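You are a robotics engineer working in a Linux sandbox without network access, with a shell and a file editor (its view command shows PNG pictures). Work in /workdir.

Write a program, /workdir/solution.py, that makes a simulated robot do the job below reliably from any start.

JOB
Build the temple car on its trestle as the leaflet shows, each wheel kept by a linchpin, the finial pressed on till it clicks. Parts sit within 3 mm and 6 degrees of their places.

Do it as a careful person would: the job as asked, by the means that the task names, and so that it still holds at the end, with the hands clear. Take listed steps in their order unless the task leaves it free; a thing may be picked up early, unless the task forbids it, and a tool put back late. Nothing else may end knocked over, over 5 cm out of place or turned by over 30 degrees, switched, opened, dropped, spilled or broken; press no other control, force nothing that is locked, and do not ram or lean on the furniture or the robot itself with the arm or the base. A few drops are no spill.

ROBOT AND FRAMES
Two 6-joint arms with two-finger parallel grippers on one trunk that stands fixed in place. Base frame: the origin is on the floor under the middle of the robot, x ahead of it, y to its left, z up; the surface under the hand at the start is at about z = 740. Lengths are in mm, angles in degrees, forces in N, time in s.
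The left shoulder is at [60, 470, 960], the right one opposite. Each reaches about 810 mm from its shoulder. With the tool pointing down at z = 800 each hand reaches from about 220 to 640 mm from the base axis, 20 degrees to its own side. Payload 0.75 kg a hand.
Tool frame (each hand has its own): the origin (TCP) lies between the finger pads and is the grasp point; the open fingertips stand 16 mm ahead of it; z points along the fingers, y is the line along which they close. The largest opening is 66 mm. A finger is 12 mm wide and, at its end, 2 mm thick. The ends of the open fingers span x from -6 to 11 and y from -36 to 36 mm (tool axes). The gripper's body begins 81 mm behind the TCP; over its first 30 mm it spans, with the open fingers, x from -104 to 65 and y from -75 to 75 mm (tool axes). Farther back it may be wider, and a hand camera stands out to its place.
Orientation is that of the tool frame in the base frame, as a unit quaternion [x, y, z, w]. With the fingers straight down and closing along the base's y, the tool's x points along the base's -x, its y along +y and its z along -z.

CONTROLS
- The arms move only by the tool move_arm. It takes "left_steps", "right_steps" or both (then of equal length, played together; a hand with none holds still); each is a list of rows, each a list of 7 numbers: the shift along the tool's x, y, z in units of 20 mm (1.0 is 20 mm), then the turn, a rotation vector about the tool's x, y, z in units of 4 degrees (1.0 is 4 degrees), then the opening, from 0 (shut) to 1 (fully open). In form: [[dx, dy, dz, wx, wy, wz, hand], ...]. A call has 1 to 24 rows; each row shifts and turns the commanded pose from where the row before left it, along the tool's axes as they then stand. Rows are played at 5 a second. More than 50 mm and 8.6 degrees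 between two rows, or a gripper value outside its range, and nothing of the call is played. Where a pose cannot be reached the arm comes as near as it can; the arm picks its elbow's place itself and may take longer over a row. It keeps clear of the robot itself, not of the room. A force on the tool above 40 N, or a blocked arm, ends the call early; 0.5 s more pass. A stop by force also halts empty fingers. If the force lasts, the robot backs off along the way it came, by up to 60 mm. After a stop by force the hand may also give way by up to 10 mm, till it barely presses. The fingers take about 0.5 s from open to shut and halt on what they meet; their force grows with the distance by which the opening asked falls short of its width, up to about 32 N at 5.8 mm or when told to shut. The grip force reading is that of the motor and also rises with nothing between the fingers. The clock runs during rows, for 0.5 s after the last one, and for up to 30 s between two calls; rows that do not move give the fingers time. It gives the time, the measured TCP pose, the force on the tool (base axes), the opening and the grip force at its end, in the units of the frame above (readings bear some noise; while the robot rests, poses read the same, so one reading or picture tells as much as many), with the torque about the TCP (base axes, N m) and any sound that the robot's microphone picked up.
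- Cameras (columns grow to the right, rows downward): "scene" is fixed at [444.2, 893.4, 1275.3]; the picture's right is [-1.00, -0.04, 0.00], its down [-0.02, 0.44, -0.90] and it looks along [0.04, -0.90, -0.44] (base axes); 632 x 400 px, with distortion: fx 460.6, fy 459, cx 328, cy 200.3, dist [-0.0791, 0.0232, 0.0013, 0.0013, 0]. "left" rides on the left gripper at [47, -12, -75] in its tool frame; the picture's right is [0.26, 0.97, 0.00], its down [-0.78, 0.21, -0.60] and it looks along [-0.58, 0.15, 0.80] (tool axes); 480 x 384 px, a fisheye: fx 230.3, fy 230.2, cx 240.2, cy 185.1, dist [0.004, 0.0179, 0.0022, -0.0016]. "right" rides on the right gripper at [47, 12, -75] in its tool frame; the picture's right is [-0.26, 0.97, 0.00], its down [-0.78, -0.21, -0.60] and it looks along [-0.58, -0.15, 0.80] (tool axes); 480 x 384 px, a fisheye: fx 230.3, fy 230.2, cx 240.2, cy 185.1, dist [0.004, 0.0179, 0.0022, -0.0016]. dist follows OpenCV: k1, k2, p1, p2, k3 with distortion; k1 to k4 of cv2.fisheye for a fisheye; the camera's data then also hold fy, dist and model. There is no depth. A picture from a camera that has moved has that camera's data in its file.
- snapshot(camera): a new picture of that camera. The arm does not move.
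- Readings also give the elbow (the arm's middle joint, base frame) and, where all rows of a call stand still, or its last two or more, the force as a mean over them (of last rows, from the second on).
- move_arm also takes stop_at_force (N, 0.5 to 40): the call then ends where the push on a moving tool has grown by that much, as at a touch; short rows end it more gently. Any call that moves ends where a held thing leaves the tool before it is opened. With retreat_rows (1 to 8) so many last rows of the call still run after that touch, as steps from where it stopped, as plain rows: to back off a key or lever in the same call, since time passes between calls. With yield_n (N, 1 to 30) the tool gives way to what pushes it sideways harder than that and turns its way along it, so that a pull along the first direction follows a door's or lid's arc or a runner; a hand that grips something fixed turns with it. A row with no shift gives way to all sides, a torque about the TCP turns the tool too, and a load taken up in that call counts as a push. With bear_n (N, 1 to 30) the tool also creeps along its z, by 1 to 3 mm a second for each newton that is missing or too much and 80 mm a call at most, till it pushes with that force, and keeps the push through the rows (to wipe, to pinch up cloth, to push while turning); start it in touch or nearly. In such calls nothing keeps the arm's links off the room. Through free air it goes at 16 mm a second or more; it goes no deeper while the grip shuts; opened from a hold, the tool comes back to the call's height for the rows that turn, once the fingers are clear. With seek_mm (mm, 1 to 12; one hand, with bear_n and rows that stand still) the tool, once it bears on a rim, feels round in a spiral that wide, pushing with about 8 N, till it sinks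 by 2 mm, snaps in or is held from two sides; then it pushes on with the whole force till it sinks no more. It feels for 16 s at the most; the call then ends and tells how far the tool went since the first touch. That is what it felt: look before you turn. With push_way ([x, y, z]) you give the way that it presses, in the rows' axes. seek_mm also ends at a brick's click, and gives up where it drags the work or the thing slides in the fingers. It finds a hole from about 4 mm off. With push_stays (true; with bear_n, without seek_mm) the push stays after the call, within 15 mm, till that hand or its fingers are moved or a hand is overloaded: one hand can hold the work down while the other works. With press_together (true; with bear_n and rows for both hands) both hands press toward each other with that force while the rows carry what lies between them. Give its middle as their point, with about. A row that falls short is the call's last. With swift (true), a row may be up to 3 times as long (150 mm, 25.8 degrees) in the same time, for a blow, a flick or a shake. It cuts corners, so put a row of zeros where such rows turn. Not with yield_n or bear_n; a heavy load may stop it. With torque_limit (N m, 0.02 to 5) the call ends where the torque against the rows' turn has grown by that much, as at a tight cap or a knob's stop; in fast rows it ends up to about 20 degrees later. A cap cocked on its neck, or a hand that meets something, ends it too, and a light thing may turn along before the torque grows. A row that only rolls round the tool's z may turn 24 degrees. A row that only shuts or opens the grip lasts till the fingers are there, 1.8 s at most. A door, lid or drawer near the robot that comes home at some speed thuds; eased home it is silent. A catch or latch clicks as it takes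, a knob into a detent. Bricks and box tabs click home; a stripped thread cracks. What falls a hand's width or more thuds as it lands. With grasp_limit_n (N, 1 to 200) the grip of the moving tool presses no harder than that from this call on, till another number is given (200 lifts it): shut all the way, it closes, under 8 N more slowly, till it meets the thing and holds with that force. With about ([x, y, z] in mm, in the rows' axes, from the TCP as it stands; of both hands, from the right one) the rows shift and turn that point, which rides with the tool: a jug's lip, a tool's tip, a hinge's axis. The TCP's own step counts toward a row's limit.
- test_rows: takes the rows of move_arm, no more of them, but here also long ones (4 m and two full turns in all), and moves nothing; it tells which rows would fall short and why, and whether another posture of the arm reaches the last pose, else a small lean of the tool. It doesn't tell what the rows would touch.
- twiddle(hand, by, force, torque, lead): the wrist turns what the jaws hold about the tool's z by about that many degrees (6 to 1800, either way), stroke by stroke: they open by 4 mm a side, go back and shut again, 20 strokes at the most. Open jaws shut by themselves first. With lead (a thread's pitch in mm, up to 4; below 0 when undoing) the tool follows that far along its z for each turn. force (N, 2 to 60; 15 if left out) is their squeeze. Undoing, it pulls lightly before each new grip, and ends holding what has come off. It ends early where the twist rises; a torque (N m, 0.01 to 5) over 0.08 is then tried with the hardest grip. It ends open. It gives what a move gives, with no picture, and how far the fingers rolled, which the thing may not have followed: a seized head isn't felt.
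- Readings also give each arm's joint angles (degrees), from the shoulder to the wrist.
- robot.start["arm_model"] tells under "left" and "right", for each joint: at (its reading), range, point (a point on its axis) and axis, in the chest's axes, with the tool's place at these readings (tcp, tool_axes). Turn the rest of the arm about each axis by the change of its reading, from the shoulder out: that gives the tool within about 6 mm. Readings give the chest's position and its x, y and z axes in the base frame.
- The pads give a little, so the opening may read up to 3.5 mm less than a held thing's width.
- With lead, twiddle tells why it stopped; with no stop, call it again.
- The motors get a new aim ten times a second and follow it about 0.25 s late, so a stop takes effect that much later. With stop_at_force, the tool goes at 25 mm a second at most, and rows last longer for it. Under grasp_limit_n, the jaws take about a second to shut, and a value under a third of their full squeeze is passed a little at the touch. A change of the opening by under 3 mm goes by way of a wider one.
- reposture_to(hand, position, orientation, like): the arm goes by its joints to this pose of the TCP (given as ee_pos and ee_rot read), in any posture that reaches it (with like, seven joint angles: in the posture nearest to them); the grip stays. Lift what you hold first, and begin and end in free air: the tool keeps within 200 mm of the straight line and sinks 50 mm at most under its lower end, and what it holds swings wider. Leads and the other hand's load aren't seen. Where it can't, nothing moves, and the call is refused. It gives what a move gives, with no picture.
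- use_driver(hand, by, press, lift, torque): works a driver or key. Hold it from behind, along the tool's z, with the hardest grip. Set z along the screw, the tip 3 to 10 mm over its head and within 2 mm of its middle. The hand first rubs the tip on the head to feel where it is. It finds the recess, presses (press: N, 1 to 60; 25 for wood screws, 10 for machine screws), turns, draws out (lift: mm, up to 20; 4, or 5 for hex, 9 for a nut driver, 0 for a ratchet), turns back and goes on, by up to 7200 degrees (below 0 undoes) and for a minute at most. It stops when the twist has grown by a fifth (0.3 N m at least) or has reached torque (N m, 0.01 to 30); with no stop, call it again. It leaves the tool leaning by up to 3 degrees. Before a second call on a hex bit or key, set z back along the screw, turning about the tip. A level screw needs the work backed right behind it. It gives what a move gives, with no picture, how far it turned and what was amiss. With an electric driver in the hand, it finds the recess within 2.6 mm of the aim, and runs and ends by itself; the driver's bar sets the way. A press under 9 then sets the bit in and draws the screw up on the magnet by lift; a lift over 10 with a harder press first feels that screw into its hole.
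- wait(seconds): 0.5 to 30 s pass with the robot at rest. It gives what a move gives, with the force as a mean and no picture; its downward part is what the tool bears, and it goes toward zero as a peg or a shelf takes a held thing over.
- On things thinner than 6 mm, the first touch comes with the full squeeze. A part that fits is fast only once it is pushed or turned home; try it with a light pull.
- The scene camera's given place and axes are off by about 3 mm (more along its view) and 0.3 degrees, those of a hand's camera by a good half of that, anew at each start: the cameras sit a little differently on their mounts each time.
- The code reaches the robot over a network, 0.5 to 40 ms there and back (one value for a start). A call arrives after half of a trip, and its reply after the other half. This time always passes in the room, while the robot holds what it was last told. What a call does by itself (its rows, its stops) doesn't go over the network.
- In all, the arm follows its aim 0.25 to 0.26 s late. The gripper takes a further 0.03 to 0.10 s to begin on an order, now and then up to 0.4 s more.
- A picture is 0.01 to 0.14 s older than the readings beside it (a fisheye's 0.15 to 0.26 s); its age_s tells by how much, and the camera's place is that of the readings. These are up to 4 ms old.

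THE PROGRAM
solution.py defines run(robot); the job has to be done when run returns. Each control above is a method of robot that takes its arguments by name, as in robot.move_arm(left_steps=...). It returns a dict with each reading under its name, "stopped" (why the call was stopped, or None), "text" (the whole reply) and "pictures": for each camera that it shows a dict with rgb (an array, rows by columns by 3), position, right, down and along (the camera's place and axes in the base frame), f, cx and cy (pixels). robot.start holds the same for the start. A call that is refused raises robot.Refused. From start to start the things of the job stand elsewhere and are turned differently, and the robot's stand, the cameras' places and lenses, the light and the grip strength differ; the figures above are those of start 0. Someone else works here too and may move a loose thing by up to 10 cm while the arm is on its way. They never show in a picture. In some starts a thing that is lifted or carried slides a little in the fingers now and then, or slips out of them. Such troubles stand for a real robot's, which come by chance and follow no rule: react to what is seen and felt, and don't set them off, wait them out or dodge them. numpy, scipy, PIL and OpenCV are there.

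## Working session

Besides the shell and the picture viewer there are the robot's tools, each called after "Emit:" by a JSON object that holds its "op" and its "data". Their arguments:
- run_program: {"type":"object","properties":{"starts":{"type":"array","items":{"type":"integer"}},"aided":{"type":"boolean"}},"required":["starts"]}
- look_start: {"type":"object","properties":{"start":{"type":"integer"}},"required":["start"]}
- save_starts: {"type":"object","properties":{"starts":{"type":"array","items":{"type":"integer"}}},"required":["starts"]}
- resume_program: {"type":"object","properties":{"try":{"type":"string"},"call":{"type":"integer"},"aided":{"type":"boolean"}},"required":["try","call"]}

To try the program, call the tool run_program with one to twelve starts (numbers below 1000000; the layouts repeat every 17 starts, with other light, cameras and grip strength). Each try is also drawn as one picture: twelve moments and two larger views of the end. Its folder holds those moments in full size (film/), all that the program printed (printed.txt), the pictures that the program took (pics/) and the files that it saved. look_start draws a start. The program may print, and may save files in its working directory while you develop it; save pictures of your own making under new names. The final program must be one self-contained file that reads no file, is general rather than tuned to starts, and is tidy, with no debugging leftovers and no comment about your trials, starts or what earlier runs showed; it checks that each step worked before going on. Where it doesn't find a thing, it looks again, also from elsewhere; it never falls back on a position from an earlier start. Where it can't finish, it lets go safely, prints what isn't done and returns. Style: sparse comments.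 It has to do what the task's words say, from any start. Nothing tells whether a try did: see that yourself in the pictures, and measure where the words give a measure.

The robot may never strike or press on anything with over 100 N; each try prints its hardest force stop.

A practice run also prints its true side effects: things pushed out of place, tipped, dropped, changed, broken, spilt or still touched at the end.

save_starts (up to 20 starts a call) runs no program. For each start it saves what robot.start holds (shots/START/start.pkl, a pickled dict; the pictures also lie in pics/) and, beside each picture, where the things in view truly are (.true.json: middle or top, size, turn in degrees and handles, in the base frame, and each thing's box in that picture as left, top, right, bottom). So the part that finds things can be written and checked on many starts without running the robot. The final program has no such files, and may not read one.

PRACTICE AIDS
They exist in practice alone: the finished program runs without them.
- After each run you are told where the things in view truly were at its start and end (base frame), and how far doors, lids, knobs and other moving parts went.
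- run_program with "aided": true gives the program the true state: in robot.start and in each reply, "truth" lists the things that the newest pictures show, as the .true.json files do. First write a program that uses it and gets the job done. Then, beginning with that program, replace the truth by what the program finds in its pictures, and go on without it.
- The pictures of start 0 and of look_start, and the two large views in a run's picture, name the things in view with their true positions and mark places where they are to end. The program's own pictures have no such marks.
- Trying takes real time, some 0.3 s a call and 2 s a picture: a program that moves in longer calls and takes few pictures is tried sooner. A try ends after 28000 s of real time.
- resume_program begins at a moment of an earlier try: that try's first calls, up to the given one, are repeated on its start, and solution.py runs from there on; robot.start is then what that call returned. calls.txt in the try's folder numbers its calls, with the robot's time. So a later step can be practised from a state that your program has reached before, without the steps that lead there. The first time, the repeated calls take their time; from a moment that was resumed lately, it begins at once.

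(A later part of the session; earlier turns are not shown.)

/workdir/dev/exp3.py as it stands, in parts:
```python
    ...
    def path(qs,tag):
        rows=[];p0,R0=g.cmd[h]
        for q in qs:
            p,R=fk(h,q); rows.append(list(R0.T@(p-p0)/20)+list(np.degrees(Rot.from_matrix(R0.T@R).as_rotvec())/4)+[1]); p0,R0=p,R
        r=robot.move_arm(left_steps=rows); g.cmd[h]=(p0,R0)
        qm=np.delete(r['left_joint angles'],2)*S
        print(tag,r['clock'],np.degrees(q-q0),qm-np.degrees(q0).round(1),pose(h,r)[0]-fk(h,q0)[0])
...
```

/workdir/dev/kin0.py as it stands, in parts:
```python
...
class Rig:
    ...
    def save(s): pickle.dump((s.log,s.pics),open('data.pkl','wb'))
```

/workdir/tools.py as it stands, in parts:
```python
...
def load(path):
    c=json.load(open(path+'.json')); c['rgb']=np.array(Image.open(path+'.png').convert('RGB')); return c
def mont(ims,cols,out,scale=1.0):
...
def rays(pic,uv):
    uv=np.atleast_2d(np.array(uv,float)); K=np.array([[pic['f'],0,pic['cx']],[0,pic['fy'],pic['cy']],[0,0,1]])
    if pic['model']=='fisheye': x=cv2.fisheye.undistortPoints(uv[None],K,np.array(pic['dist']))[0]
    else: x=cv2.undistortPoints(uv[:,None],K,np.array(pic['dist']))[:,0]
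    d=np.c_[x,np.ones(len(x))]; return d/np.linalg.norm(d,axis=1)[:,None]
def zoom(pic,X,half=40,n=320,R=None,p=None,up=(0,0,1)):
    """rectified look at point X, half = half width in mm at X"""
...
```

```bash
cd /workdir && cat dev/env.py dev/geo.py dev/bundle.py dev/P1.json dev/kin0.py tools.py
```

```text
import sys,pickle,time,glob
sys.path.insert(0,'/workdir')
from tools import mont,zoom
for f in ['src/a_base.py','src/b_shapes.py','src/d_vision.py','dev/geo.py']: exec(compile(open('/workdir/'+f).read(),f,'exec'))
np.set_printoptions(suppress=True,linewidth=200,precision=2)
# parametric models for measuring
P=dict(dx=69.5,dy=49.5,dz=62,dz0=50,hole=38,hr=5.5,pegr=3.5,pegz=70,ax=48,az=32,ar=5.5,al=94,ay=82,ahr=2.3,
 yx=76,yy=52,yz1=46,yz0=42,cr=9,cy=56,tx=85,ty=45,tz=22,ych=50,
 bx0=-198,bx1=118,by0=-428,by1=428,bz0=-18,
 prx=12,pry0=147,pry1=218,prz=22,lrx=12,lry0=140,lry1=225,lrz=12,
 wx=20,wy0=6,wy1=11,wz=12,rx=22,ry0=17,ry1=23,rz=9,
 pin_r=6,pin_r0=5,pin_z0=19,pin_z1=30,pin_rt=3,
 pl_t=4.8,pl_z0=9,pl_z1=81,pl_r=9,pl_y0=11,pl_y1=15,pl_y2=73,pl_y3=78,pl_red0=41,pl_red1=47,pl_n0=5.5,pl_b=7,pl_n1=6,pl_zb=19,pl_zn=25,pl_zc=69,
 w_r=28,w_h=5,w_hr=11.5,w_hh=9,w_b=6.5,w_g0=14.5,w_g1=19,w_y0=22,w_y1=24,
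 rf=52,rf_t=6,rf_hr=5.7,rf_r=30,rf_z0=10,rf_z1=18,rf_z2=24,rf_r2=25,sp_r=4,rf_rb=27,
 s_r0=16,s_z0=8,s_r1=12,s_z1=15,s_r2=17.5,s_z2=26,s_z3=28,s_br=8,s_bz=35,
 o_r0=25,o_r1=27,o_z1=7,o_r2=24,o_z2=12.5,o_r3=16,o_z3=17,o_h=4.6,
 b_r0=20,b_r1=22,b_z1=7,b_r2=19.5,b_z2=12,b_r3=13,b_z3=16,
 v_r0=15.5,v_r1=17,v_z1=8,v_r2=15,v_z2=15,v_r3=10,v_z3=20.5,
 f_r0=9,f_z0=10,f_r1=5,f_z1=15,f_r2=8,f_z2=20,f_r3=2.5,f_z3=29)
def models(P):
    class O: pass
    p=O(); p.__dict__.update(P)
    pm=lambda a:(-a,a)
    M={}
    car=[Box(pm(p.dx),pm(p.dy),(p.dz0,p.dz),'red'),Box(pm(p.yx),pm(p.yy),(p.yz0,p.yz1),'yellow'),Lathe([(p.pegr,p.dz,'beech'),(p.pegr,p.pegz-1),(p.pegr-1,p.pegz),(0,p.pegz)])]
    for a,b in CORNERS:
        car+=[Lathe([(p.hr,0.02,'hole'),(0,0.02)],frame((a*p.hole,b*p.hole,p.dz))),
              Lathe([(p.cr,40,'yellow'),(p.cr,p.cy),(p.ar,p.cy,'beech'),(p.ar,p.al-2),(p.ar-1.5,p.al),(0,p.al)],frame((a*p.ax,0,p.az),swing(EZ,b*EY))),
              CrossHole(p.ahr,p.ar,frame((a*p.ax,b*p.ay,p.az)))]
    M['car']=car
    bd=[Box((p.bx0,p.bx1),(p.by0,p.by1),(p.bz0,0),'teak','mat'),Box(pm(p.tx),pm(p.ty),(0,p.tz),'teak')]
    for s in(1,-1):
        bd+=[Box((-35-p.prx,-35+p.prx),(s*p.pry0,s*p.pry1),(0,p.prz),'teak'),Box((55-p.lrx,55+p.lrx),(s*p.lry0,s*p.lry1),(0,p.lrz),'teak'),Box((30-p.rx,30+p.rx),(325+s*p.ry0,325+s*p.ry1),(0,p.rz),'teak')]
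        bd+=[Box((-125-p.wx,-125+p.wx),(y+s*p.wy0,y+s*p.wy1),(0,p.wz),'teak') for y in(150,215,-150,-215)]
    M['board']=bd
    M['table']=[Box((-250,500),(-900,700),(-40,-18.01),'table'),Box(pm(64),pm(36),(0,45),'hole'),Box(pm(68),pm(48),(45,52),'yellow')]
    M['black linchpin']=[Lathe([(0,0,'black'),(2,0),(2,p.pin_z0),(p.pin_r0,p.pin_z0),(p.pin_r,p.pin_z1),(p.pin_rt,36),(0,36)])]
    M['green pillar']=[Lathe([(0,0,'beech'),(p.pl_t,0),(p.pl_t,p.pl_z0,'green'),(p.pl_r,p.pl_z0),(p.pl_r,p.pl_y0,'yellow'),(p.pl_r,p.pl_y1,'green'),(p.pl_r,p.pl_zb),(p.pl_n0,p.pl_zn),(p.pl_b,p.pl_red0,'red'),(p.pl_b,p.pl_red1,'green'),(p.pl_n1,p.pl_zc),(p.pl_r,p.pl_y2,'yellow'),(p.pl_r,p.pl_y3,'green'),(p.pl_r,p.pl_z1),(p.pl_t,p.pl_z1,'beech'),(p.pl_t,88.5),(p.pl_t-1.3,90),(0,90)])]
    M['red wheel']=[Lathe([(p.w_b,-p.w_hh,'yellow'),(p.w_hr,-p.w_hh),(p.w_hr,-p.w_h,'red'),(p.w_g0,-p.w_h,'green'),(p.w_g1,-p.w_h,'red'),(p.w_y0,-p.w_h,'yellow'),(p.w_y1,-p.w_h,'red'),(p.w_r,-p.w_h),(p.w_r,p.w_h),(p.w_y1,p.w_h,'yellow'),(p.w_y0,p.w_h,'red'),(p.w_g1,p.w_h,'green'),(p.w_g0,p.w_h,'red'),(p.w_hr,p.w_h,'yellow'),(p.w_hr,p.w_hh),(p.w_b,p.w_hh,'hole'),(p.w_b,-p.w_hh)])]
    M['car roof']=[Box(pm(p.rf),pm(p.rf),(0,p.rf_t),'red'),Lathe([(p.rf_rb,p.rf_t,'green'),(p.rf_rb,p.rf_z0,'yellow'),(p.rf_r,p.rf_z0+1),(p.rf_r,p.rf_z1),(p.rf_r2,p.rf_z2),(p.sp_r,p.rf_z2,'beech'),(p.sp_r,89.5),(p.sp_r-1.2,91),(0,91)])]+[Lathe([(p.rf_hr,0.02,'hole'),(0,0.02)],frame((a*p.hole,b*p.hole,p.rf_t))) for a,b in CORNERS]
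    M['lotus seat']=[Lathe([(0,0,'pink'),(p.s_r0,0),(p.s_r0,p.s_z0),(p.s_r1,p.s_z1),(p.s_r2,p.s_z2),(p.s_r2,p.s_z3),(5,p.s_z3,'white'),(p.s_br,p.s_bz),(0,48)])]
    for n,k,c,h in(('orange dome','o','orange',18),('blue dome','b','blue',17),('white dome','v','white',22)):
        g=lambda s:P[k+'_'+s]
        M[n]=[Lathe([(p.o_h,0,c),(g('r0'),0),(g('r1'),g('z1')),(g('r2'),g('z2')),(g('r3'),g('z3')),(p.o_h,h,'hole'),(p.o_h,0)])]
    M['gold finial']=[Lathe([(0,0,'gold'),(p.f_r0,0),(p.f_r0,p.f_z0),(p.f_r1,p.f_z1),(p.f_r2,p.f_z2),(p.f_r3,p.f_z3),(0,35)])]
    return M
def true_pose(t,org):
    c=np.array(t['centre'])-org
    if t['name']=='red wheel': return frame(c,rot(EZ*t['yaw']*DEG)@rot(EY*np.pi/2))
    z=t['foot_top_z'][0]-org[2] if t['tilt']==0 else c[2]-t['size'][2]/2
    return frame([c[0],c[1],z],rot(EZ*t['yaw']*DEG))
def draw(view,outs,scale=2,flip=True):
    im=cv2.resize(view.raw,None,fx=scale,fy=scale,interpolation=cv2.INTER_CUBIC)
    for o in outs:
        uv,n=o.project(o.x); miss,cl=o.search(uv,n,1.5) if len(uv) else ([],[])
        for a,m,c in zip(uv,miss,cl):
            q=(a+.5)*scale-.5
            cv2.circle(im,(int(q[0]*8),int(q[1]*8)),6,(0,255,255) if c>0.3 and abs(m)<1 else (255,0,255),-1,cv2.LINE_AA,3)
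    return np.ascontiguousarray(im[::-1,::-1]) if flip and view.fisheye else im
from scipy.spatial import cKDTree
import json
def sig(s): return np.r_[s.at.ravel(),s.half] if isinstance(s,Box) else np.r_[s.at.ravel(),s.r,s.z]
def bundle(P,views,scene_of,free,reaches,prior=3.0,camcov=None,pitch=2.0,sigma={}):
    """scene_of(P,M,i)-> (things to fit, further occluders)"""
    eps=1e-3; P0=dict(P)
    for reach in reaches:
        M=models(P); Ms={k:(dict(P,**{k:P[k]+eps})) for k in free}; Ms={k:(Q,models(Q)) for k,Q in Ms.items()}
        rows=[]
        for i,v in views.items():
            th,occ=scene_of(P,M,i); o=Outline(v,th,th+occ,pitch); eye=v.pose[:3,3]
            uv,n=o.project(o.x); miss,cl=o.search(uv,n,reach); S=np.einsum('ni,nij->nj',n,o.slopes(o.x,eye))
            Jp=np.zeros((len(uv),len(free))); base=[(t,s) for t in th for s in t.shapes]; cache={}
            def ed(t,s):
                at=t.pose@s.at; return apply(at,s.edges((eye-at[:3,3])@at[:3,:3],pitch/v.f[0])[0])
            sg=[np.r_[sig(s),t.pose.ravel()] for t,s in base]; own=set(o.owner)
            for c,k in enumerate(free):
                new=[(t,s) for t in scene_of(*Ms[k],i)[0] for s in t.shapes]
                for m in own:
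                    t,s=new[m]
                    if np.array_equal(sg[m],np.r_[sig(s),t.pose.ravel()]): continue
                    idx=np.flatnonzero(o.owner==m); X=ed(t,s)
                    d,j=cKDTree(X).query(o.x[idx]); D=(X[j]-o.x[idx])/eps; bad=d>30*eps; D[bad]=0; cl[idx[bad]]=0
                    Jp[idx,c]=(D*S[idx,:3]).sum(1)
            rows.append((i,S,Jp,miss,cl*np.minimum(norm(o.jump,axis=1)/.2,1)*(1 if v.fisheye else .1)))
        dp=np.zeros(len(free)); dc={i:np.zeros(6) for i in views}
        sd=np.array([sigma.get(k,prior) for k in free])
        for sc in np.geomspace(reach/1.5,max(reach/4,.4),5):
            H=np.diag(1/sd**2); g=-np.array([P[k]-P0[k] for k in free])/sd**2; keep=[]
            for i,S,Jp,miss,w in rows:
                w=w/(1+((miss-S@dc[i]-Jp@dp)/sc)**2)**1.5
                A=np.linalg.inv((S.T*w)@S+np.linalg.inv(spread(3,1))); B=(S.T*w)@Jp; b=(S.T*w)@miss
                H+=(Jp.T*w)@Jp-B.T@A@B; g+=(Jp.T*w)@miss-B.T@A@b; keep.append((i,A,B,b))
            dp=np.linalg.solve(H,g)
            for i,A,B,b in keep: dc[i]=A@(b-B@dp)
        for k,d in zip(free,dp): P[k]+=float(np.clip(d,-2,2))
        for i,A,B,b in keep:
            v=views[i]; e=v.pose[:3,3]; v.pose=inv(nudged(frame(e),dc[i])@frame(-e))@v.pose; v.cov=A
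        r=np.concatenate([(miss-S@dc[i]-Jp@dp)[w>.3] for i,S,Jp,miss,w in rows]); print(reach,len(r),np.median(abs(r)),flush=True)
    sd=np.sqrt(np.diag(np.linalg.inv(H)))
    print(', '.join(f'{k}={P[k]:.2f}({s:.1f})' for k,s in zip(free,sd)))
def matcolour(v,scene):
    g=np.stack(np.meshgrid(np.arange(4,v.size[0],6),np.arange(4,v.size[1],6)),-1).reshape(-1,2); g=g[v.shows(g)]
    far,paint,nrm,_=cast(scene,v.pose[:3,3],v.rays(g)); c=v.raw[g[:,1],g[:,0]]
    return np.median(c[paint==PAINT['mat']],0)
{"dx": 69.8698435664505, "dy": 49.828348304827806, "dz": 61.42002978269536, "dz0": 50.2701232611994, "hole": 38.03314139229931, "hr": 5.3691596789356195, "pegr": 3.6267251466083805, "pegz": 69.95538878449432, "ax": 48.00794951049824, "az": 31.683809583453268, "ar": 5.993967750183463, "al": 93.77545383118563, "ay": 81.98334545291024, "ahr": 1.9815338727569112, "yx": 77.08894757121914, "yy": 49.61721939838513, "yz1": 41.8154608376341, "yz0": 41.78543069352328, "cr": 9.157087829370614, "cy": 52.3999594604863, "tx": 83.69052040787236, "ty": 45.62920917756852, "tz": 20.888015339131982, "ych": 50, "bx0": -193.9867437396174, "bx1": 113.86023395759752, "by0": -424.0828262149547, "by1": 423.9685036473816, "bz0": -18, "prx": 12.854646818822609, "pry0": 146.6475577942156, "pry1": 218.30477791705803, "prz": 21.259523350023766, "lrx": 14.898390366544396, "lry0": 138.73603766083508, "lry1": 226.31818760405113, "lrz": 13.083837075055479, "wx": 19.63669160071831, "wy0": 6.361512030944153, "wy1": 12.756028785791464, "wz": 11.274631412752743, "rx": 29.494094836887403, "ry0": 16.144640263170082, "ry1": 23.788723092575164, "rz": 8.225554186498536, "pin_r": 5.697850097502107, "pin_r0": 5.482887598700631, "pin_z0": 20.31613664972604, "pin_z1": 30.789964146620797, "pin_rt": 2.5135756638464155,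 "pl_t": 4.82442259868046, "pl_z0": 9.0, "pl_z1": 78.84414653185218, "pl_r": 8.688469442125337, "pl_y0": 10.912111575308678, "pl_y1": 17.587084049840996, "pl_y2": 71.19997287690035, "pl_y3": 76.53882185408082, "pl_red0": 41.271748782557545, "pl_red1": 47.85422644034194, "pl_n0": 5.8656597082843955, "pl_b": 7.274402811984171, "pl_n1": 5.904408544928913, "pl_zb": 17.835309640601128, "pl_zn": 24.64606012124596, "pl_zc": 64.14216368801561, "w_r": 28.407143333816197, "w_h": 5.24868216439962, "w_hr": 11.80842965866615, "w_hh": 9.006858237880264, "w_b": 7.210740610800387, "w_g0": 14.676661435142373, "w_g1": 18.812879551927644, "w_y0": 23.204962399256747, "w_y1": 25.494587635311678, "rf": 51.89472352060038, "rf_t": 7.267377771058817, "rf_hr": 5.450061410645608, "rf_r": 29.623008753192185, "rf_z0": 7.27012905921334, "rf_z1": 19.530501470853377, "rf_z2": 24.183703937751265, "rf_r2": 25.69440154191419, "sp_r": 3.9745770013935147, "rf_rb": 29.05764548663993, "s_r0": 15.815572499432259, "s_z0": 8.888171151662057, "s_r1": 11.882709906576107, "s_z1": 15.162416372884909, "s_r2": 18.9559469149899, "s_z2": 26.771128317787998, "s_z3": 27.726442167832687, "s_br": 8.985778273333585, "s_bz": 34.245653757364906, "o_r0": 25.0, "o_r1": 27.0, "o_z1": 7.0, "o_r2": 24.0, "o_z2": 12.5, "o_r3": 16.0, "o_z3": 17.0, "o_h": 3.756400759752946, "b_r0": 14.840350378826434, "b_r1": 21.833439020931912, "b_z1": 5.853486855703031, "b_r2": 19.62463763986525, "b_z2": 11.733422483327635, "b_r3": 13.216090360056029, "b_z3": 16.05529505388605, "v_r0": 15.564488677993843, "v_r1": 17.268108056545998, "v_z1": 8.063541683117716, "v_r2": 14.99654449707495, "v_z2": 15.040515778216692, "v_r3": 9.957780834905448, "v_z3": 20.880641245288714, "f_r0": 8.725893493229961, "f_z0": 10.618369113305091, "f_r1": 5.376128927711181, "f_z1":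 14.380816375267438, "f_r2": 7.842312143858276, "f_z2": 18.304665123581927, "f_r3": 2.754184161925121, "f_z3": 28.66933882671681, "_0x": -0.0019691040979870865, "_0y": 0.03482518682004194, "_0z": 0.03291995136207883, "_0w": -0.3009351527123056, "_2x": -0.009029794701461702, "_2y": 0.0005845862685360508, "_2z": 0.1157136821907632, "_2w": 0.0712634413539446, "_4x": 0.12715855018187433, "_4y": -0.15107107187155272, "_4z": 0.18840787265408232, "_4w": -0.32905322650050817, "_6x": 0.04611240154985041, "_6y": -0.023660842574019302, "_6z": 0.04043247349028643, "_6w": -0.04511820974167284, "_12x": 0.3723810513066838, "_12y": -0.11569491320414348, "_12z": -0.16064242108359283, "_12w": -1.9638242045677115e-12, "_13x": -0.07006224786305007, "_13y": 0.053471163651335474, "_13z": 0.08071788930145977, "_13w": 0.0675429966283396, "_14x": 0.16523952404454023, "_14y": -0.066523204751111, "_14z": 0.30633185570347055, "_14w": -2.149909509449627e-12, "_15x": -0.04774255991776401, "_15y": -0.023561100354499202, "_15z": 0.10866832071802264, "_15w": 1.619389115783836e-13, "_16x": 0.03264846459055421, "_16y": -0.06884776878671581, "_16z": -0.117924150746763, "_16w": 9.376633445566853e-13, "_carx": -0.011777783644223074, "_cary": -0.010554469521444614}import numpy as np, pickle, time
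from scipy.spatial.transform import Rotation as Rot
DOWN=np.diag([-1.,1,-1])
SIDE={'left':1,'right':-1}
UP_X,UP_Z,FORE,HAND=59.55,300.0,300.0,199.8
def rx(a): c,s=np.cos(a),np.sin(a); return np.array([[1,0,0],[0,c,-s],[0,s,c]])
def ry(a): c,s=np.cos(a),np.sin(a); return np.array([[c,0,s],[0,1,0],[-s,0,c]])
def rz(a): c,s=np.cos(a),np.sin(a); return np.array([[c,-s,0],[s,c,0],[0,0,1]])
TOOL=np.array([[0,0,1.],[0,1,0],[-1,0,0]])
def fk(h,q):
    # q: azimuth, shoulder, elbow, roll, pitch, roll (radians; same sense for both arms)
    R=rz(q[0])@ry(q[1]); p=np.array([60,470*SIDE[h],960.])+R@[UP_X,0,UP_Z]
    R=R@ry(q[2]-np.pi/2); p=p+R[:,0]*FORE
    R=R@rx(q[3])@ry(q[4])@rx(q[5])
    return p+R[:,0]*HAND,R@TOOL
def ik(h,p,R,flip=False):
    w=np.array(p)-HAND*R[:,2]-[60,470*SIDE[h],960.]
    a=np.arctan2(w[1],w[0]); r=np.hypot(w[0],w[1]); d=np.hypot(r,w[2]); U=np.hypot(UP_X,UP_Z)
    if d>U+FORE: return None
    up=np.arctan2(r,w[2])-np.arccos((U*U+d*d-FORE**2)/(2*U*d))
    fo=np.arctan2(r,w[2])+np.arccos((FORE**2+d*d-U*U)/(2*FORE*d))
    q1=up-np.arctan2(UP_X,UP_Z); q2=fo-q1
    M=(rz(a)@ry(fo-np.pi/2)).T@R@TOOL.T
    s=-1 if flip else 1
    return np.array([a,q1,q2,np.arctan2(s*M[1,0],-s*M[2,0]),s*np.arccos(np.clip(M[0,0],-1,1)),np.arctan2(s*M[0,1],s*M[0,2])])
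def ori(az,tilt,roll=0): return rz(np.radians(az))@ry(-np.radians(tilt))@DOWN@rz(np.radians(roll))
def pose(h,r): return np.array(r[h+'_ee_pos']),Rot.from_quat(r[h+'_ee_rot']).as_matrix()
def azim(h,p): return np.degrees(np.arctan2(p[1]-470*SIDE[h],p[0]-60))
def okq(q):
    if q is None: return False
    d=np.degrees(q)
    return d[1]<68 and d[2]>22 and -100<d[4]<122 and abs(d[3])<170 and abs(d[5])<172
class Rig:
    def __init__(s,robot):
        s.robot=robot; s.r=dict(robot.start); s.cmd={h:pose(h,s.r) for h in SIDE}; s.log=[]; s.pics=[]; s.op={h:1.0 for h in SIDE}
    def go(s,h,p,R,op=None,still=2,step=30,**kw):
        if op is not None: s.op[h]=op
        op=s.op[h]
        p0,R0=s.cmd[h]; p=np.array(p,float)
        rv=Rot.from_matrix(R0.T@R).as_rotvec()
        n=max(1,int(np.ceil(max(np.linalg.norm(p-p0)/step,np.degrees(np.linalg.norm(rv))/7))))
        rows=[]
        for i in range(n):
            Ri=R0@Rot.from_rotvec(rv*i/n).as_matrix()
            if not okq(ik(h,p0+(p-p0)*(i+1)/n,R0@Rot.from_rotvec(rv*(i+1)/n).as_matrix())):
                print('unreachable',h,p); return None
            rows.append(list(Ri.T@(p-p0)/n/20)+list(np.degrees(rv)/n/4)+[op])
        rows+= [[0]*6+[op]]*still
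        for i in range(0,len(rows),24):
            r=s.robot.move_arm(**{h+'_steps':rows[i:i+24]},**kw)
            if r['stopped']: print('STOPPED',r['stopped'])
        s.cmd[h]=(p,R); s.r=r
        s.log.append((h,p,R,{k:v for k,v in r.items() if k not in('pictures','truth')}))
        return r
    def snap(s,c):
        r=s.robot.snapshot(camera=c); pic=dict(r['pictures'][c]); pic['cam']=c; pic['truth']=r.get('truth'); pic['read']={k:v for k,v in s.r.items() if k not in('pictures','truth')}
        s.pics.append(pic); return pic
    def save(s): pickle.dump((s.log,s.pics),open('data.pkl','wb'))
import numpy as np, json, cv2
from PIL import Image
def load(path):
    c=json.load(open(path+'.json')); c['rgb']=np.array(Image.open(path+'.png').convert('RGB')); return c
def mont(ims,cols,out,scale=1.0):
    h=max(i.shape[0] for i in ims); w=max(i.shape[1] for i in ims)
    rows=(len(ims)+cols-1)//cols
    W=np.zeros((rows*h,cols*w,3),np.uint8)
    for i,im in enumerate(ims):
        if im.ndim==2: im=np.dstack([im]*3)
        W[i//cols*h:i//cols*h+im.shape[0],i%cols*w:i%cols*w+im.shape[1]]=im
    if scale!=1: W=cv2.resize(W,None,fx=scale,fy=scale,interpolation=cv2.INTER_CUBIC if scale>1 else cv2.INTER_AREA)
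    Image.fromarray(W).save(out)
def rays(pic,uv):
    uv=np.atleast_2d(np.array(uv,float)); K=np.array([[pic['f'],0,pic['cx']],[0,pic['fy'],pic['cy']],[0,0,1]])
    if pic['model']=='fisheye': x=cv2.fisheye.undistortPoints(uv[None],K,np.array(pic['dist']))[0]
    else: x=cv2.undistortPoints(uv[:,None],K,np.array(pic['dist']))[:,0]
    d=np.c_[x,np.ones(len(x))]; return d/np.linalg.norm(d,axis=1)[:,None]
def zoom(pic,X,half=40,n=320,R=None,p=None,up=(0,0,1)):
    """rectified look at point X, half = half width in mm at X"""
    if R is None: R=np.c_[pic['right'],pic['down'],pic['along']]; p=np.array(pic['position'])
    z=np.array(X)-p; d=np.linalg.norm(z); z=z/d
    x=np.cross(z,up); x/=np.linalg.norm(x); y=np.cross(z,x)
    g=(np.arange(n)-(n-1)/2)/n*2*half
    P=(z*d+g[None,:,None]*x+g[:,None,None]*y)@R
    K=np.array([[pic['f'],0,pic['cx']],[0,pic['fy'],pic['cy']],[0,0,1]])
    if pic['model']=='fisheye': uv=cv2.fisheye.projectPoints(P.reshape(1,-1,3),np.zeros(3),np.zeros(3),K,np.array(pic['dist']))[0]
    else: uv=cv2.projectPoints(P.reshape(-1,3),np.zeros(3),np.zeros(3),K,np.array(pic['dist']))[0]
    uv=uv.reshape(n,n,2).astype(np.float32)
    return cv2.remap(pic['rgb'],uv[...,0],uv[...,1],cv2.INTER_CUBIC)
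```

```bash
cd /workdir && cat dev/exp5.py; cat runs/008_start0/printed.txt | head -30; ls runs/008_start0 runs/008_start0/pics; python -c "
import pickle
from tools import *
log,pics=pickle.load(open('runs/008_start0/data.pkl','rb'))
print([p['cam'] for p in pics])
mont([p['rgb'] for p in pics],3,'tmp/a.png')
"
```

```text
def run(robot):
    g=Rig(robot); t0=time.time()
    h='left'; c=np.array([444,893,1275.]); 
    g.go(h,[440,560,1050],ori(0,0))
    p=np.array([520,640,1180.]); v=np.array([0,p[1]-c[1],p[2]-c[2]]); a=np.degrees(np.arctan2(-v[2],-v[1]))
    for r,op in((a,1),(a-90,1),(a-90,.15)):
        g.go(h,p,ori(0,90,r),op=op,still=3); g.snap('scene'); g.snap('left')
    g.go(h,[300,450,1100],ori(0,20),op=1)
    h='right'
    g.go(h,[560,-200,980],ori(25,20))
    for p,R in(([640,-130,930],ori(30,35,160)),([670,-110,900],ori(30,42,160)),([690,-100,870],ori(30,48,165))):
        if g.go(h,p,R,still=3): g.snap(h)
    g.save(); print(' '*3000)
                                                                                                                                                                                                                                                                                                                                                                                                                                                                                                                                                                                                                                                                                                                                                                                                                                                                                                                                                                                                                                                                                                                                                                                                                                                                                                                                                                                                                                                                                           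                                                                                                                                                                                                                                                                                                                                                                                                                                                                                                                                                                                                                                                                                                                                                                                                                                                                                                                                                                                                                                                                                                                                                                                                                                                                                                                                                                                                                                                                                                                                                                                                                             
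runs/008_start0:
calls.txt
data.pkl
film
film.png
pics
printed.txt
solution.py

runs/008_start0/pics:
000_left.json
000_left.png
000_right.json
000_right.png
000_scene.json
000_scene.png
004_scene.json
004_scene.png
005_left.json
005_left.png
007_scene.json
007_scene.png
008_left.json
008_left.png
010_scene.json
010_scene.png
011_left.json
011_left.png
018_right.json
018_right.png
020_right.json
020_right.png
022_right.json
022_right.png
['scene', 'left', 'scene', 'left', 'scene', 'left', 'right', 'right', 'right']
```

View /workdir/tmp/a.png

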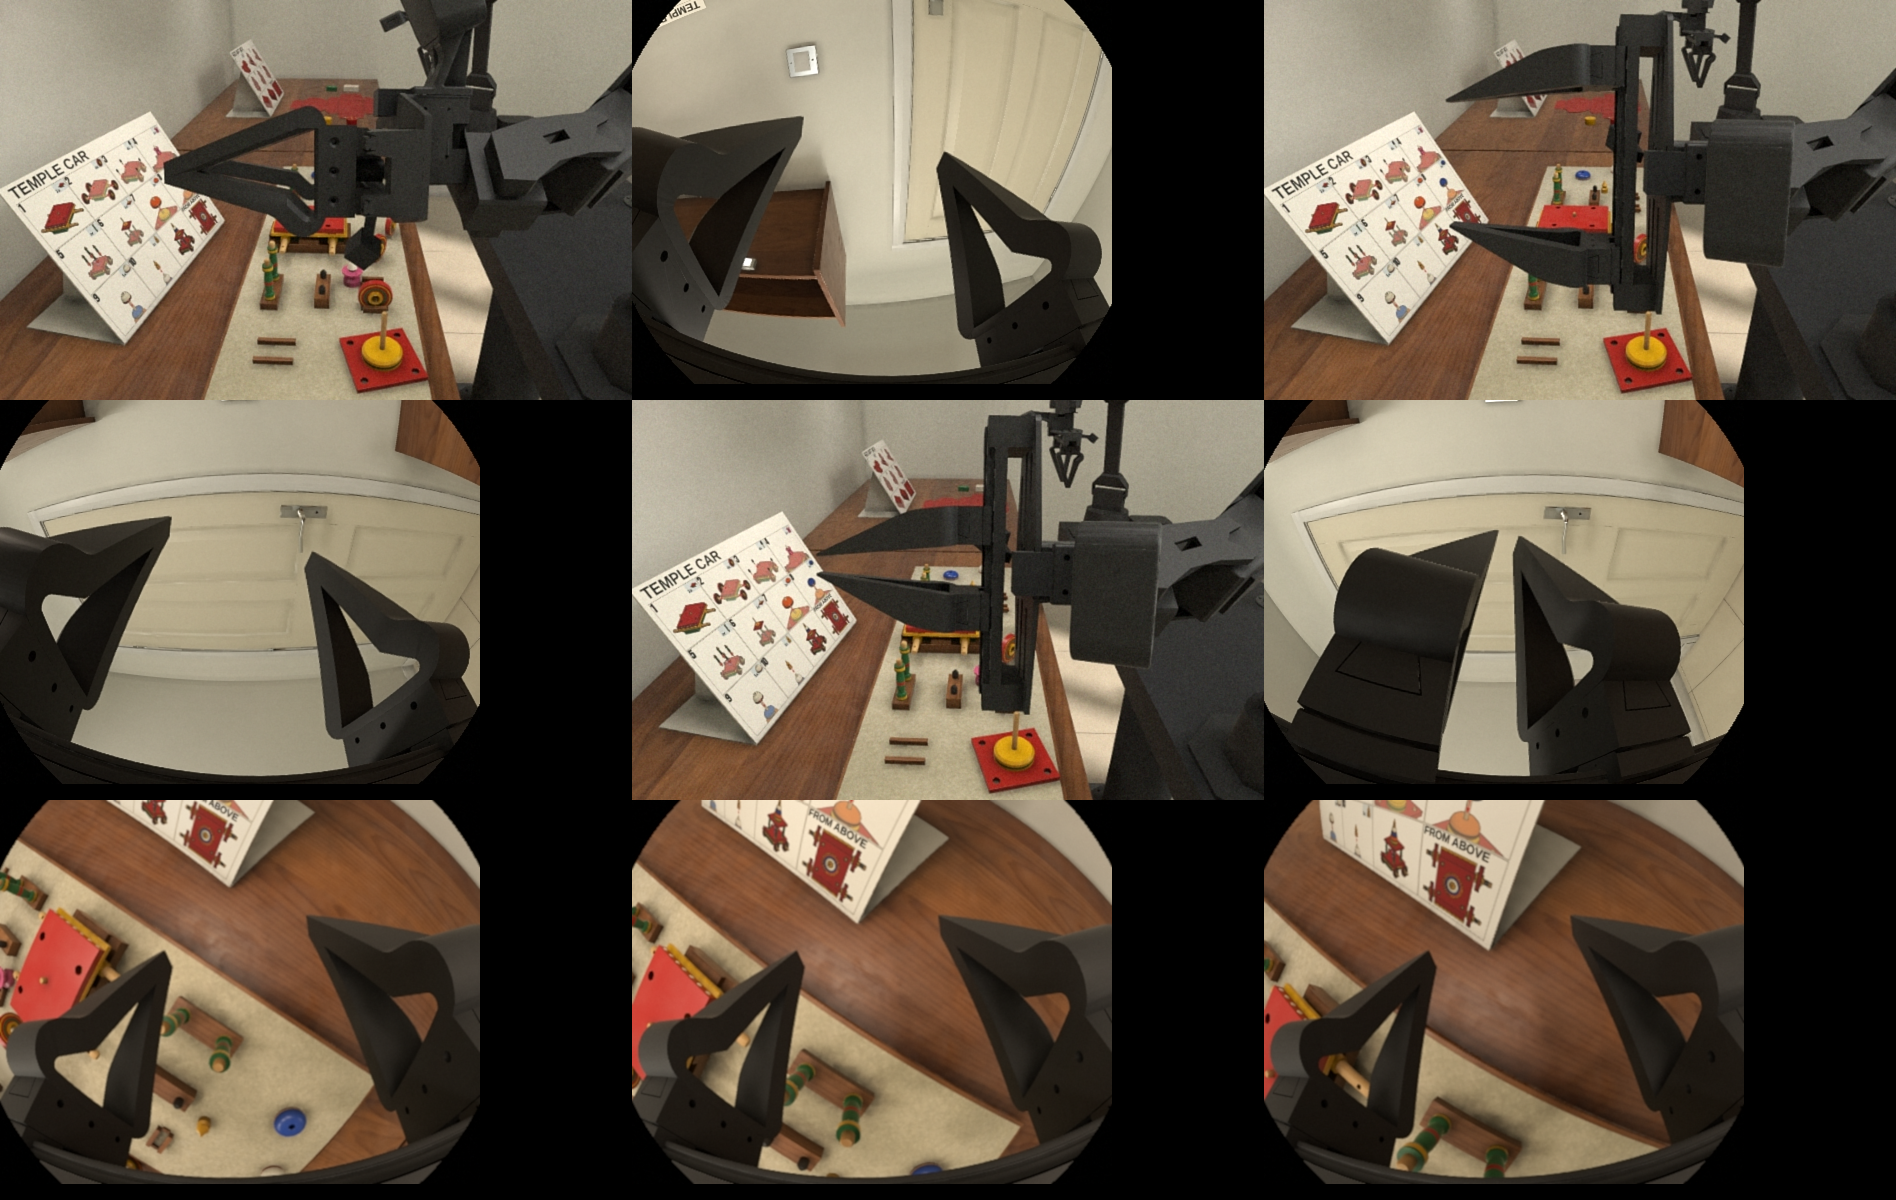

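View /workdir/start0/pics/000_scene.png

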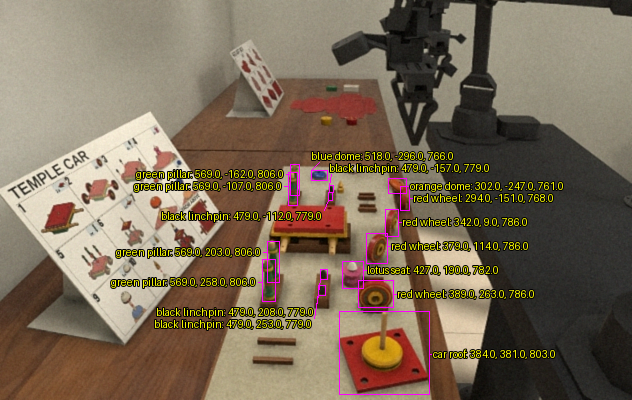

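```bash
cd /workdir && cat > tmp/g1.py <<'E'
import pickle,sys
sys.path.insert(0,'/workdir')
from tools import *
from scipy.spatial.transform import Rotation as Rot
log,pics=pickle.load(open('runs/008_start0/data.pkl','rb'))
ims=[]
for i in (0,2,4):
    p=pics[i]; r=p['read']; t=np.array(r['left_ee_pos']); R=Rot.from_quat(r['left_ee_rot']).as_matrix()
    print(t,R.round(2),r['left_width'])
    ims.append(zoom(p,t-R[:,2]*35,65,n=640))
for i in (6,7,8):
    p=pics[i]
    uv=[(205,35),(205,62),(185,85)][i-6]
    d=rays(p,uv)[0]@np.array([p['right'],p['down'],p['along']])
    ims.append(zoom(p,np.array(p['position'])+d*200,45,n=640))
mont(ims,3,'tmp/a.png')
E
python tmp/g1.py
```

```text
[ 518.8  641.5 1181.4] [[-0.   -0.01  1.  ]
 [ 0.34  0.94  0.01]
 [-0.94  0.34  0.  ]] 66.0
[ 519.2  642.9 1179.7] [[ 0.01  0.    1.  ]
 [-0.94  0.34  0.  ]
 [-0.34 -0.94  0.01]] 66.0
[ 518.9  641.7 1179.1] [[ 0.    0.01  1.  ]
 [-0.94  0.34 -0.  ]
 [-0.34 -0.94  0.01]] 9.0
```

View /workdir/tmp/a.png

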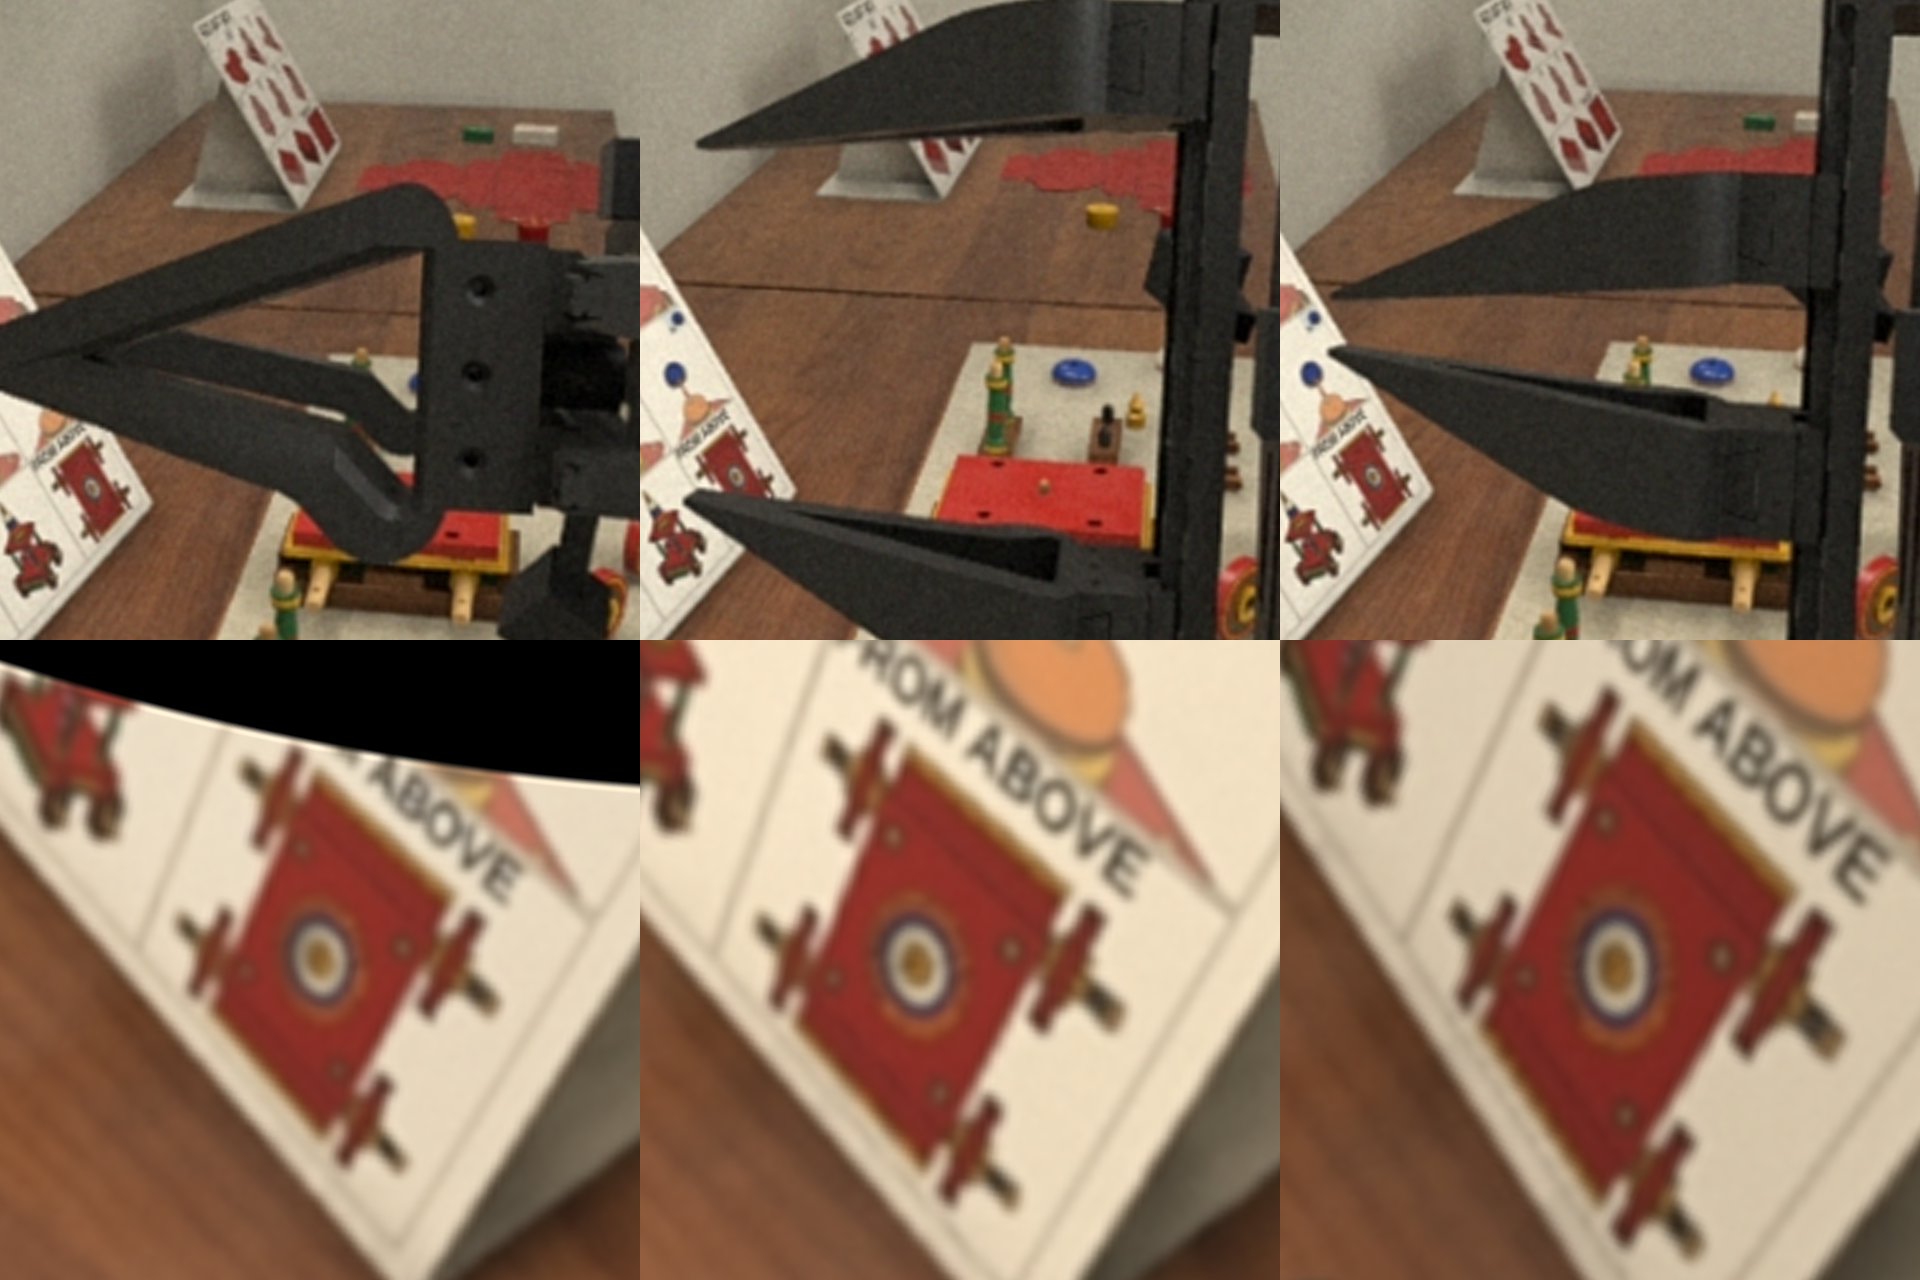

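```bash
cd /workdir && cat > tmp/g2.py <<'E'
import pickle,sys
sys.path.insert(0,'/workdir')
from tools import *
im=np.array(Image.open('tmp/a.png'))
src=np.float32([(1605,820),(1721,957),(1625,1115),(1525,975)])
s=5
dst=np.float32([(-38,-38),(38,-38),(38,38),(-38,38)])*s+[550,450]
H=cv2.getPerspectiveTransform(src,dst.astype(np.float32))
o=cv2.warpPerspective(im,H,(1100,900))
for y in (52,60,65,70,82,94):
    for q in(-1,1):
        cv2.line(o,(550+q*y*s,0),(550+q*y*s,900),(0,255,255),1); cv2.putText(o,str(y),(550+q*y*s,450),0,.4,(0,0,255))
Image.fromarray(o).save('tmp/b.png')
E
python tmp/g2.py; python - <<'E'
import json
t=json.load(open('/workdir/shots/0/pics/000_scene.true.json')) if True else 0
print(json.dumps(t,indent=0)[:2500])
E
ls shots/0 shots/0/pics
```

```text
{
"time_s": 0.0,
"things": [
{
"name": "red wheel",
"centre": [
379.0,
114.0,
786.0
],
"size": [
18.0,
57.0,
57.0
],
"yaw": 145.0,
"tilt": 0,
"foot_top_z": [
758.0,
815.0
],
"box": [
366,
233,
387,
263
]
},
{
"name": "black linchpin",
"centre": [
479.0,
208.0,
779.0
],
"size": [
12.0,
12.0,
36.0
],
"yaw": -90.0,
"tilt": 0,
"foot_top_z": [
761.0,
797.0
],
"box": [
320,
269,
327,
279
]
},
{
"name": "red wheel",
"centre": [
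389.0,
263.0,
786.0
],
"size": [
18.0,
57.0,
57.0
],
"yaw": -90.0,
"tilt": 0,
"foot_top_z": [
758.0,
815.0
],
"box": [
358,
280,
393,
307
]
},
{
"name": "black linchpin",
"centre": [
479.0,
253.0,
779.0
],
"size": [
12.0,
12.0,
36.0
],
"yaw": -90.0,
"tilt": 0,
"foot_top_z": [
761.0,
797.0
],
"box": [
318,
285,
325,
295
]
},
{
"name": "red wheel",
"centre": [
342.0,
9.0,
786.0
],
"size": [
18.0,
57.0,
57.0
],
"yaw": 158.0,
"tilt": 0,
"foot_top_z": [
758.0,
815.0
],
"box": [
385,
209,
398,
236
]
},
{
"name": "black linchpin",
"centre": [
479.0,
-112.0,
779.0
],
"size": [
12.0,
12.0,
36.0
],
"yaw": -90.0,
"tilt": 0,
"foot_top_z": [
761.0,
797.0
],
"box": [
328,
192,
332,
200
]
},
{
"name": "red wheel",
"centre": [
294.0,
-151.0,
768.0
],
"size": [
18.0,
57.0,
57.0
],
"yaw": 167.0,
"tilt": 0,
"foot_top_z": [
740.0,
797.0
],
"box": [
400,
186,
409,
210
]
},
{
"name": "black linchpin",
"centre": [
479.0,
-157.0,
779.0
],
"size": [
12.0,
12.0,
36.0
],
"yaw": -90.0,
"tilt": 0,
"foot_top_z": [
761.0,
797.0
],
"box": [
329,
185,
333,
192
]
},
{
"name": "green pillar",
"centre": [
569.0,
203.0,
806.0
],
"size": [
18.0,
18.0,
90.0
],
"yaw": -90.0,
"tilt": 0,
"foot_top_z": [
761.0,
851.0
],
"box": [
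267,
241,
279,
282
]
},
{
"name": "green pillar",
"centre": [
569.0,
258.0,
806.0
],
"size": [
18.0,
18.0,
90.0
],
"yaw": -90.0,
"tilt": 0,
"foot_top_z": [
761.0,
851.0
],
"box": [
262,
259,
275,
301
]
},
{
"name": "green pillar",
"centre": [
569.0,
-107.0,
806.0
],
"size": [
18.0,
18.0,
90.0
],
"yaw": -90.0,
"tilt": 0,
"foot_top_z": [
761.0,
851.0
],
"box": [
288,
172,
297,
205
]
},
{
"name": "green pillar",
"centre": [
569.0,
-162.0,
806.0
],
"size": [
18.0,
18.0,
90.0
],
"yaw": -90.0,
"tilt": 0,
"foot_top_z": [
761.0,
851.0
],
"box": [
290,
164,
299,
195
]
},
{
"name": "lotus seat",
"centre": [
427.0,
190.0,
782.0
],
"size": [
36.0,
35.0,
48.0
],
"yaw": 53.0,
"tilt": 0,
"foot_top_z": [
758.0,
806.0
],
"box": [
342,
261,
363,
288
]
},
{
"name": "car roof",
"centre": [
384.0,
381.0,
803.0
],
"size": [
104.0,
104.0,
91.0
],
"yaw": -75.0,
"tilt": 0,
"foot_to
shots/0:
pics
start.pkl

shots/0/pics:
000_left.json
000_left.png
000_left.true.json
000_right.json
000_right.png
000_right.true.json
000_scene.json
000_scene.png
000_scene.true.json
```

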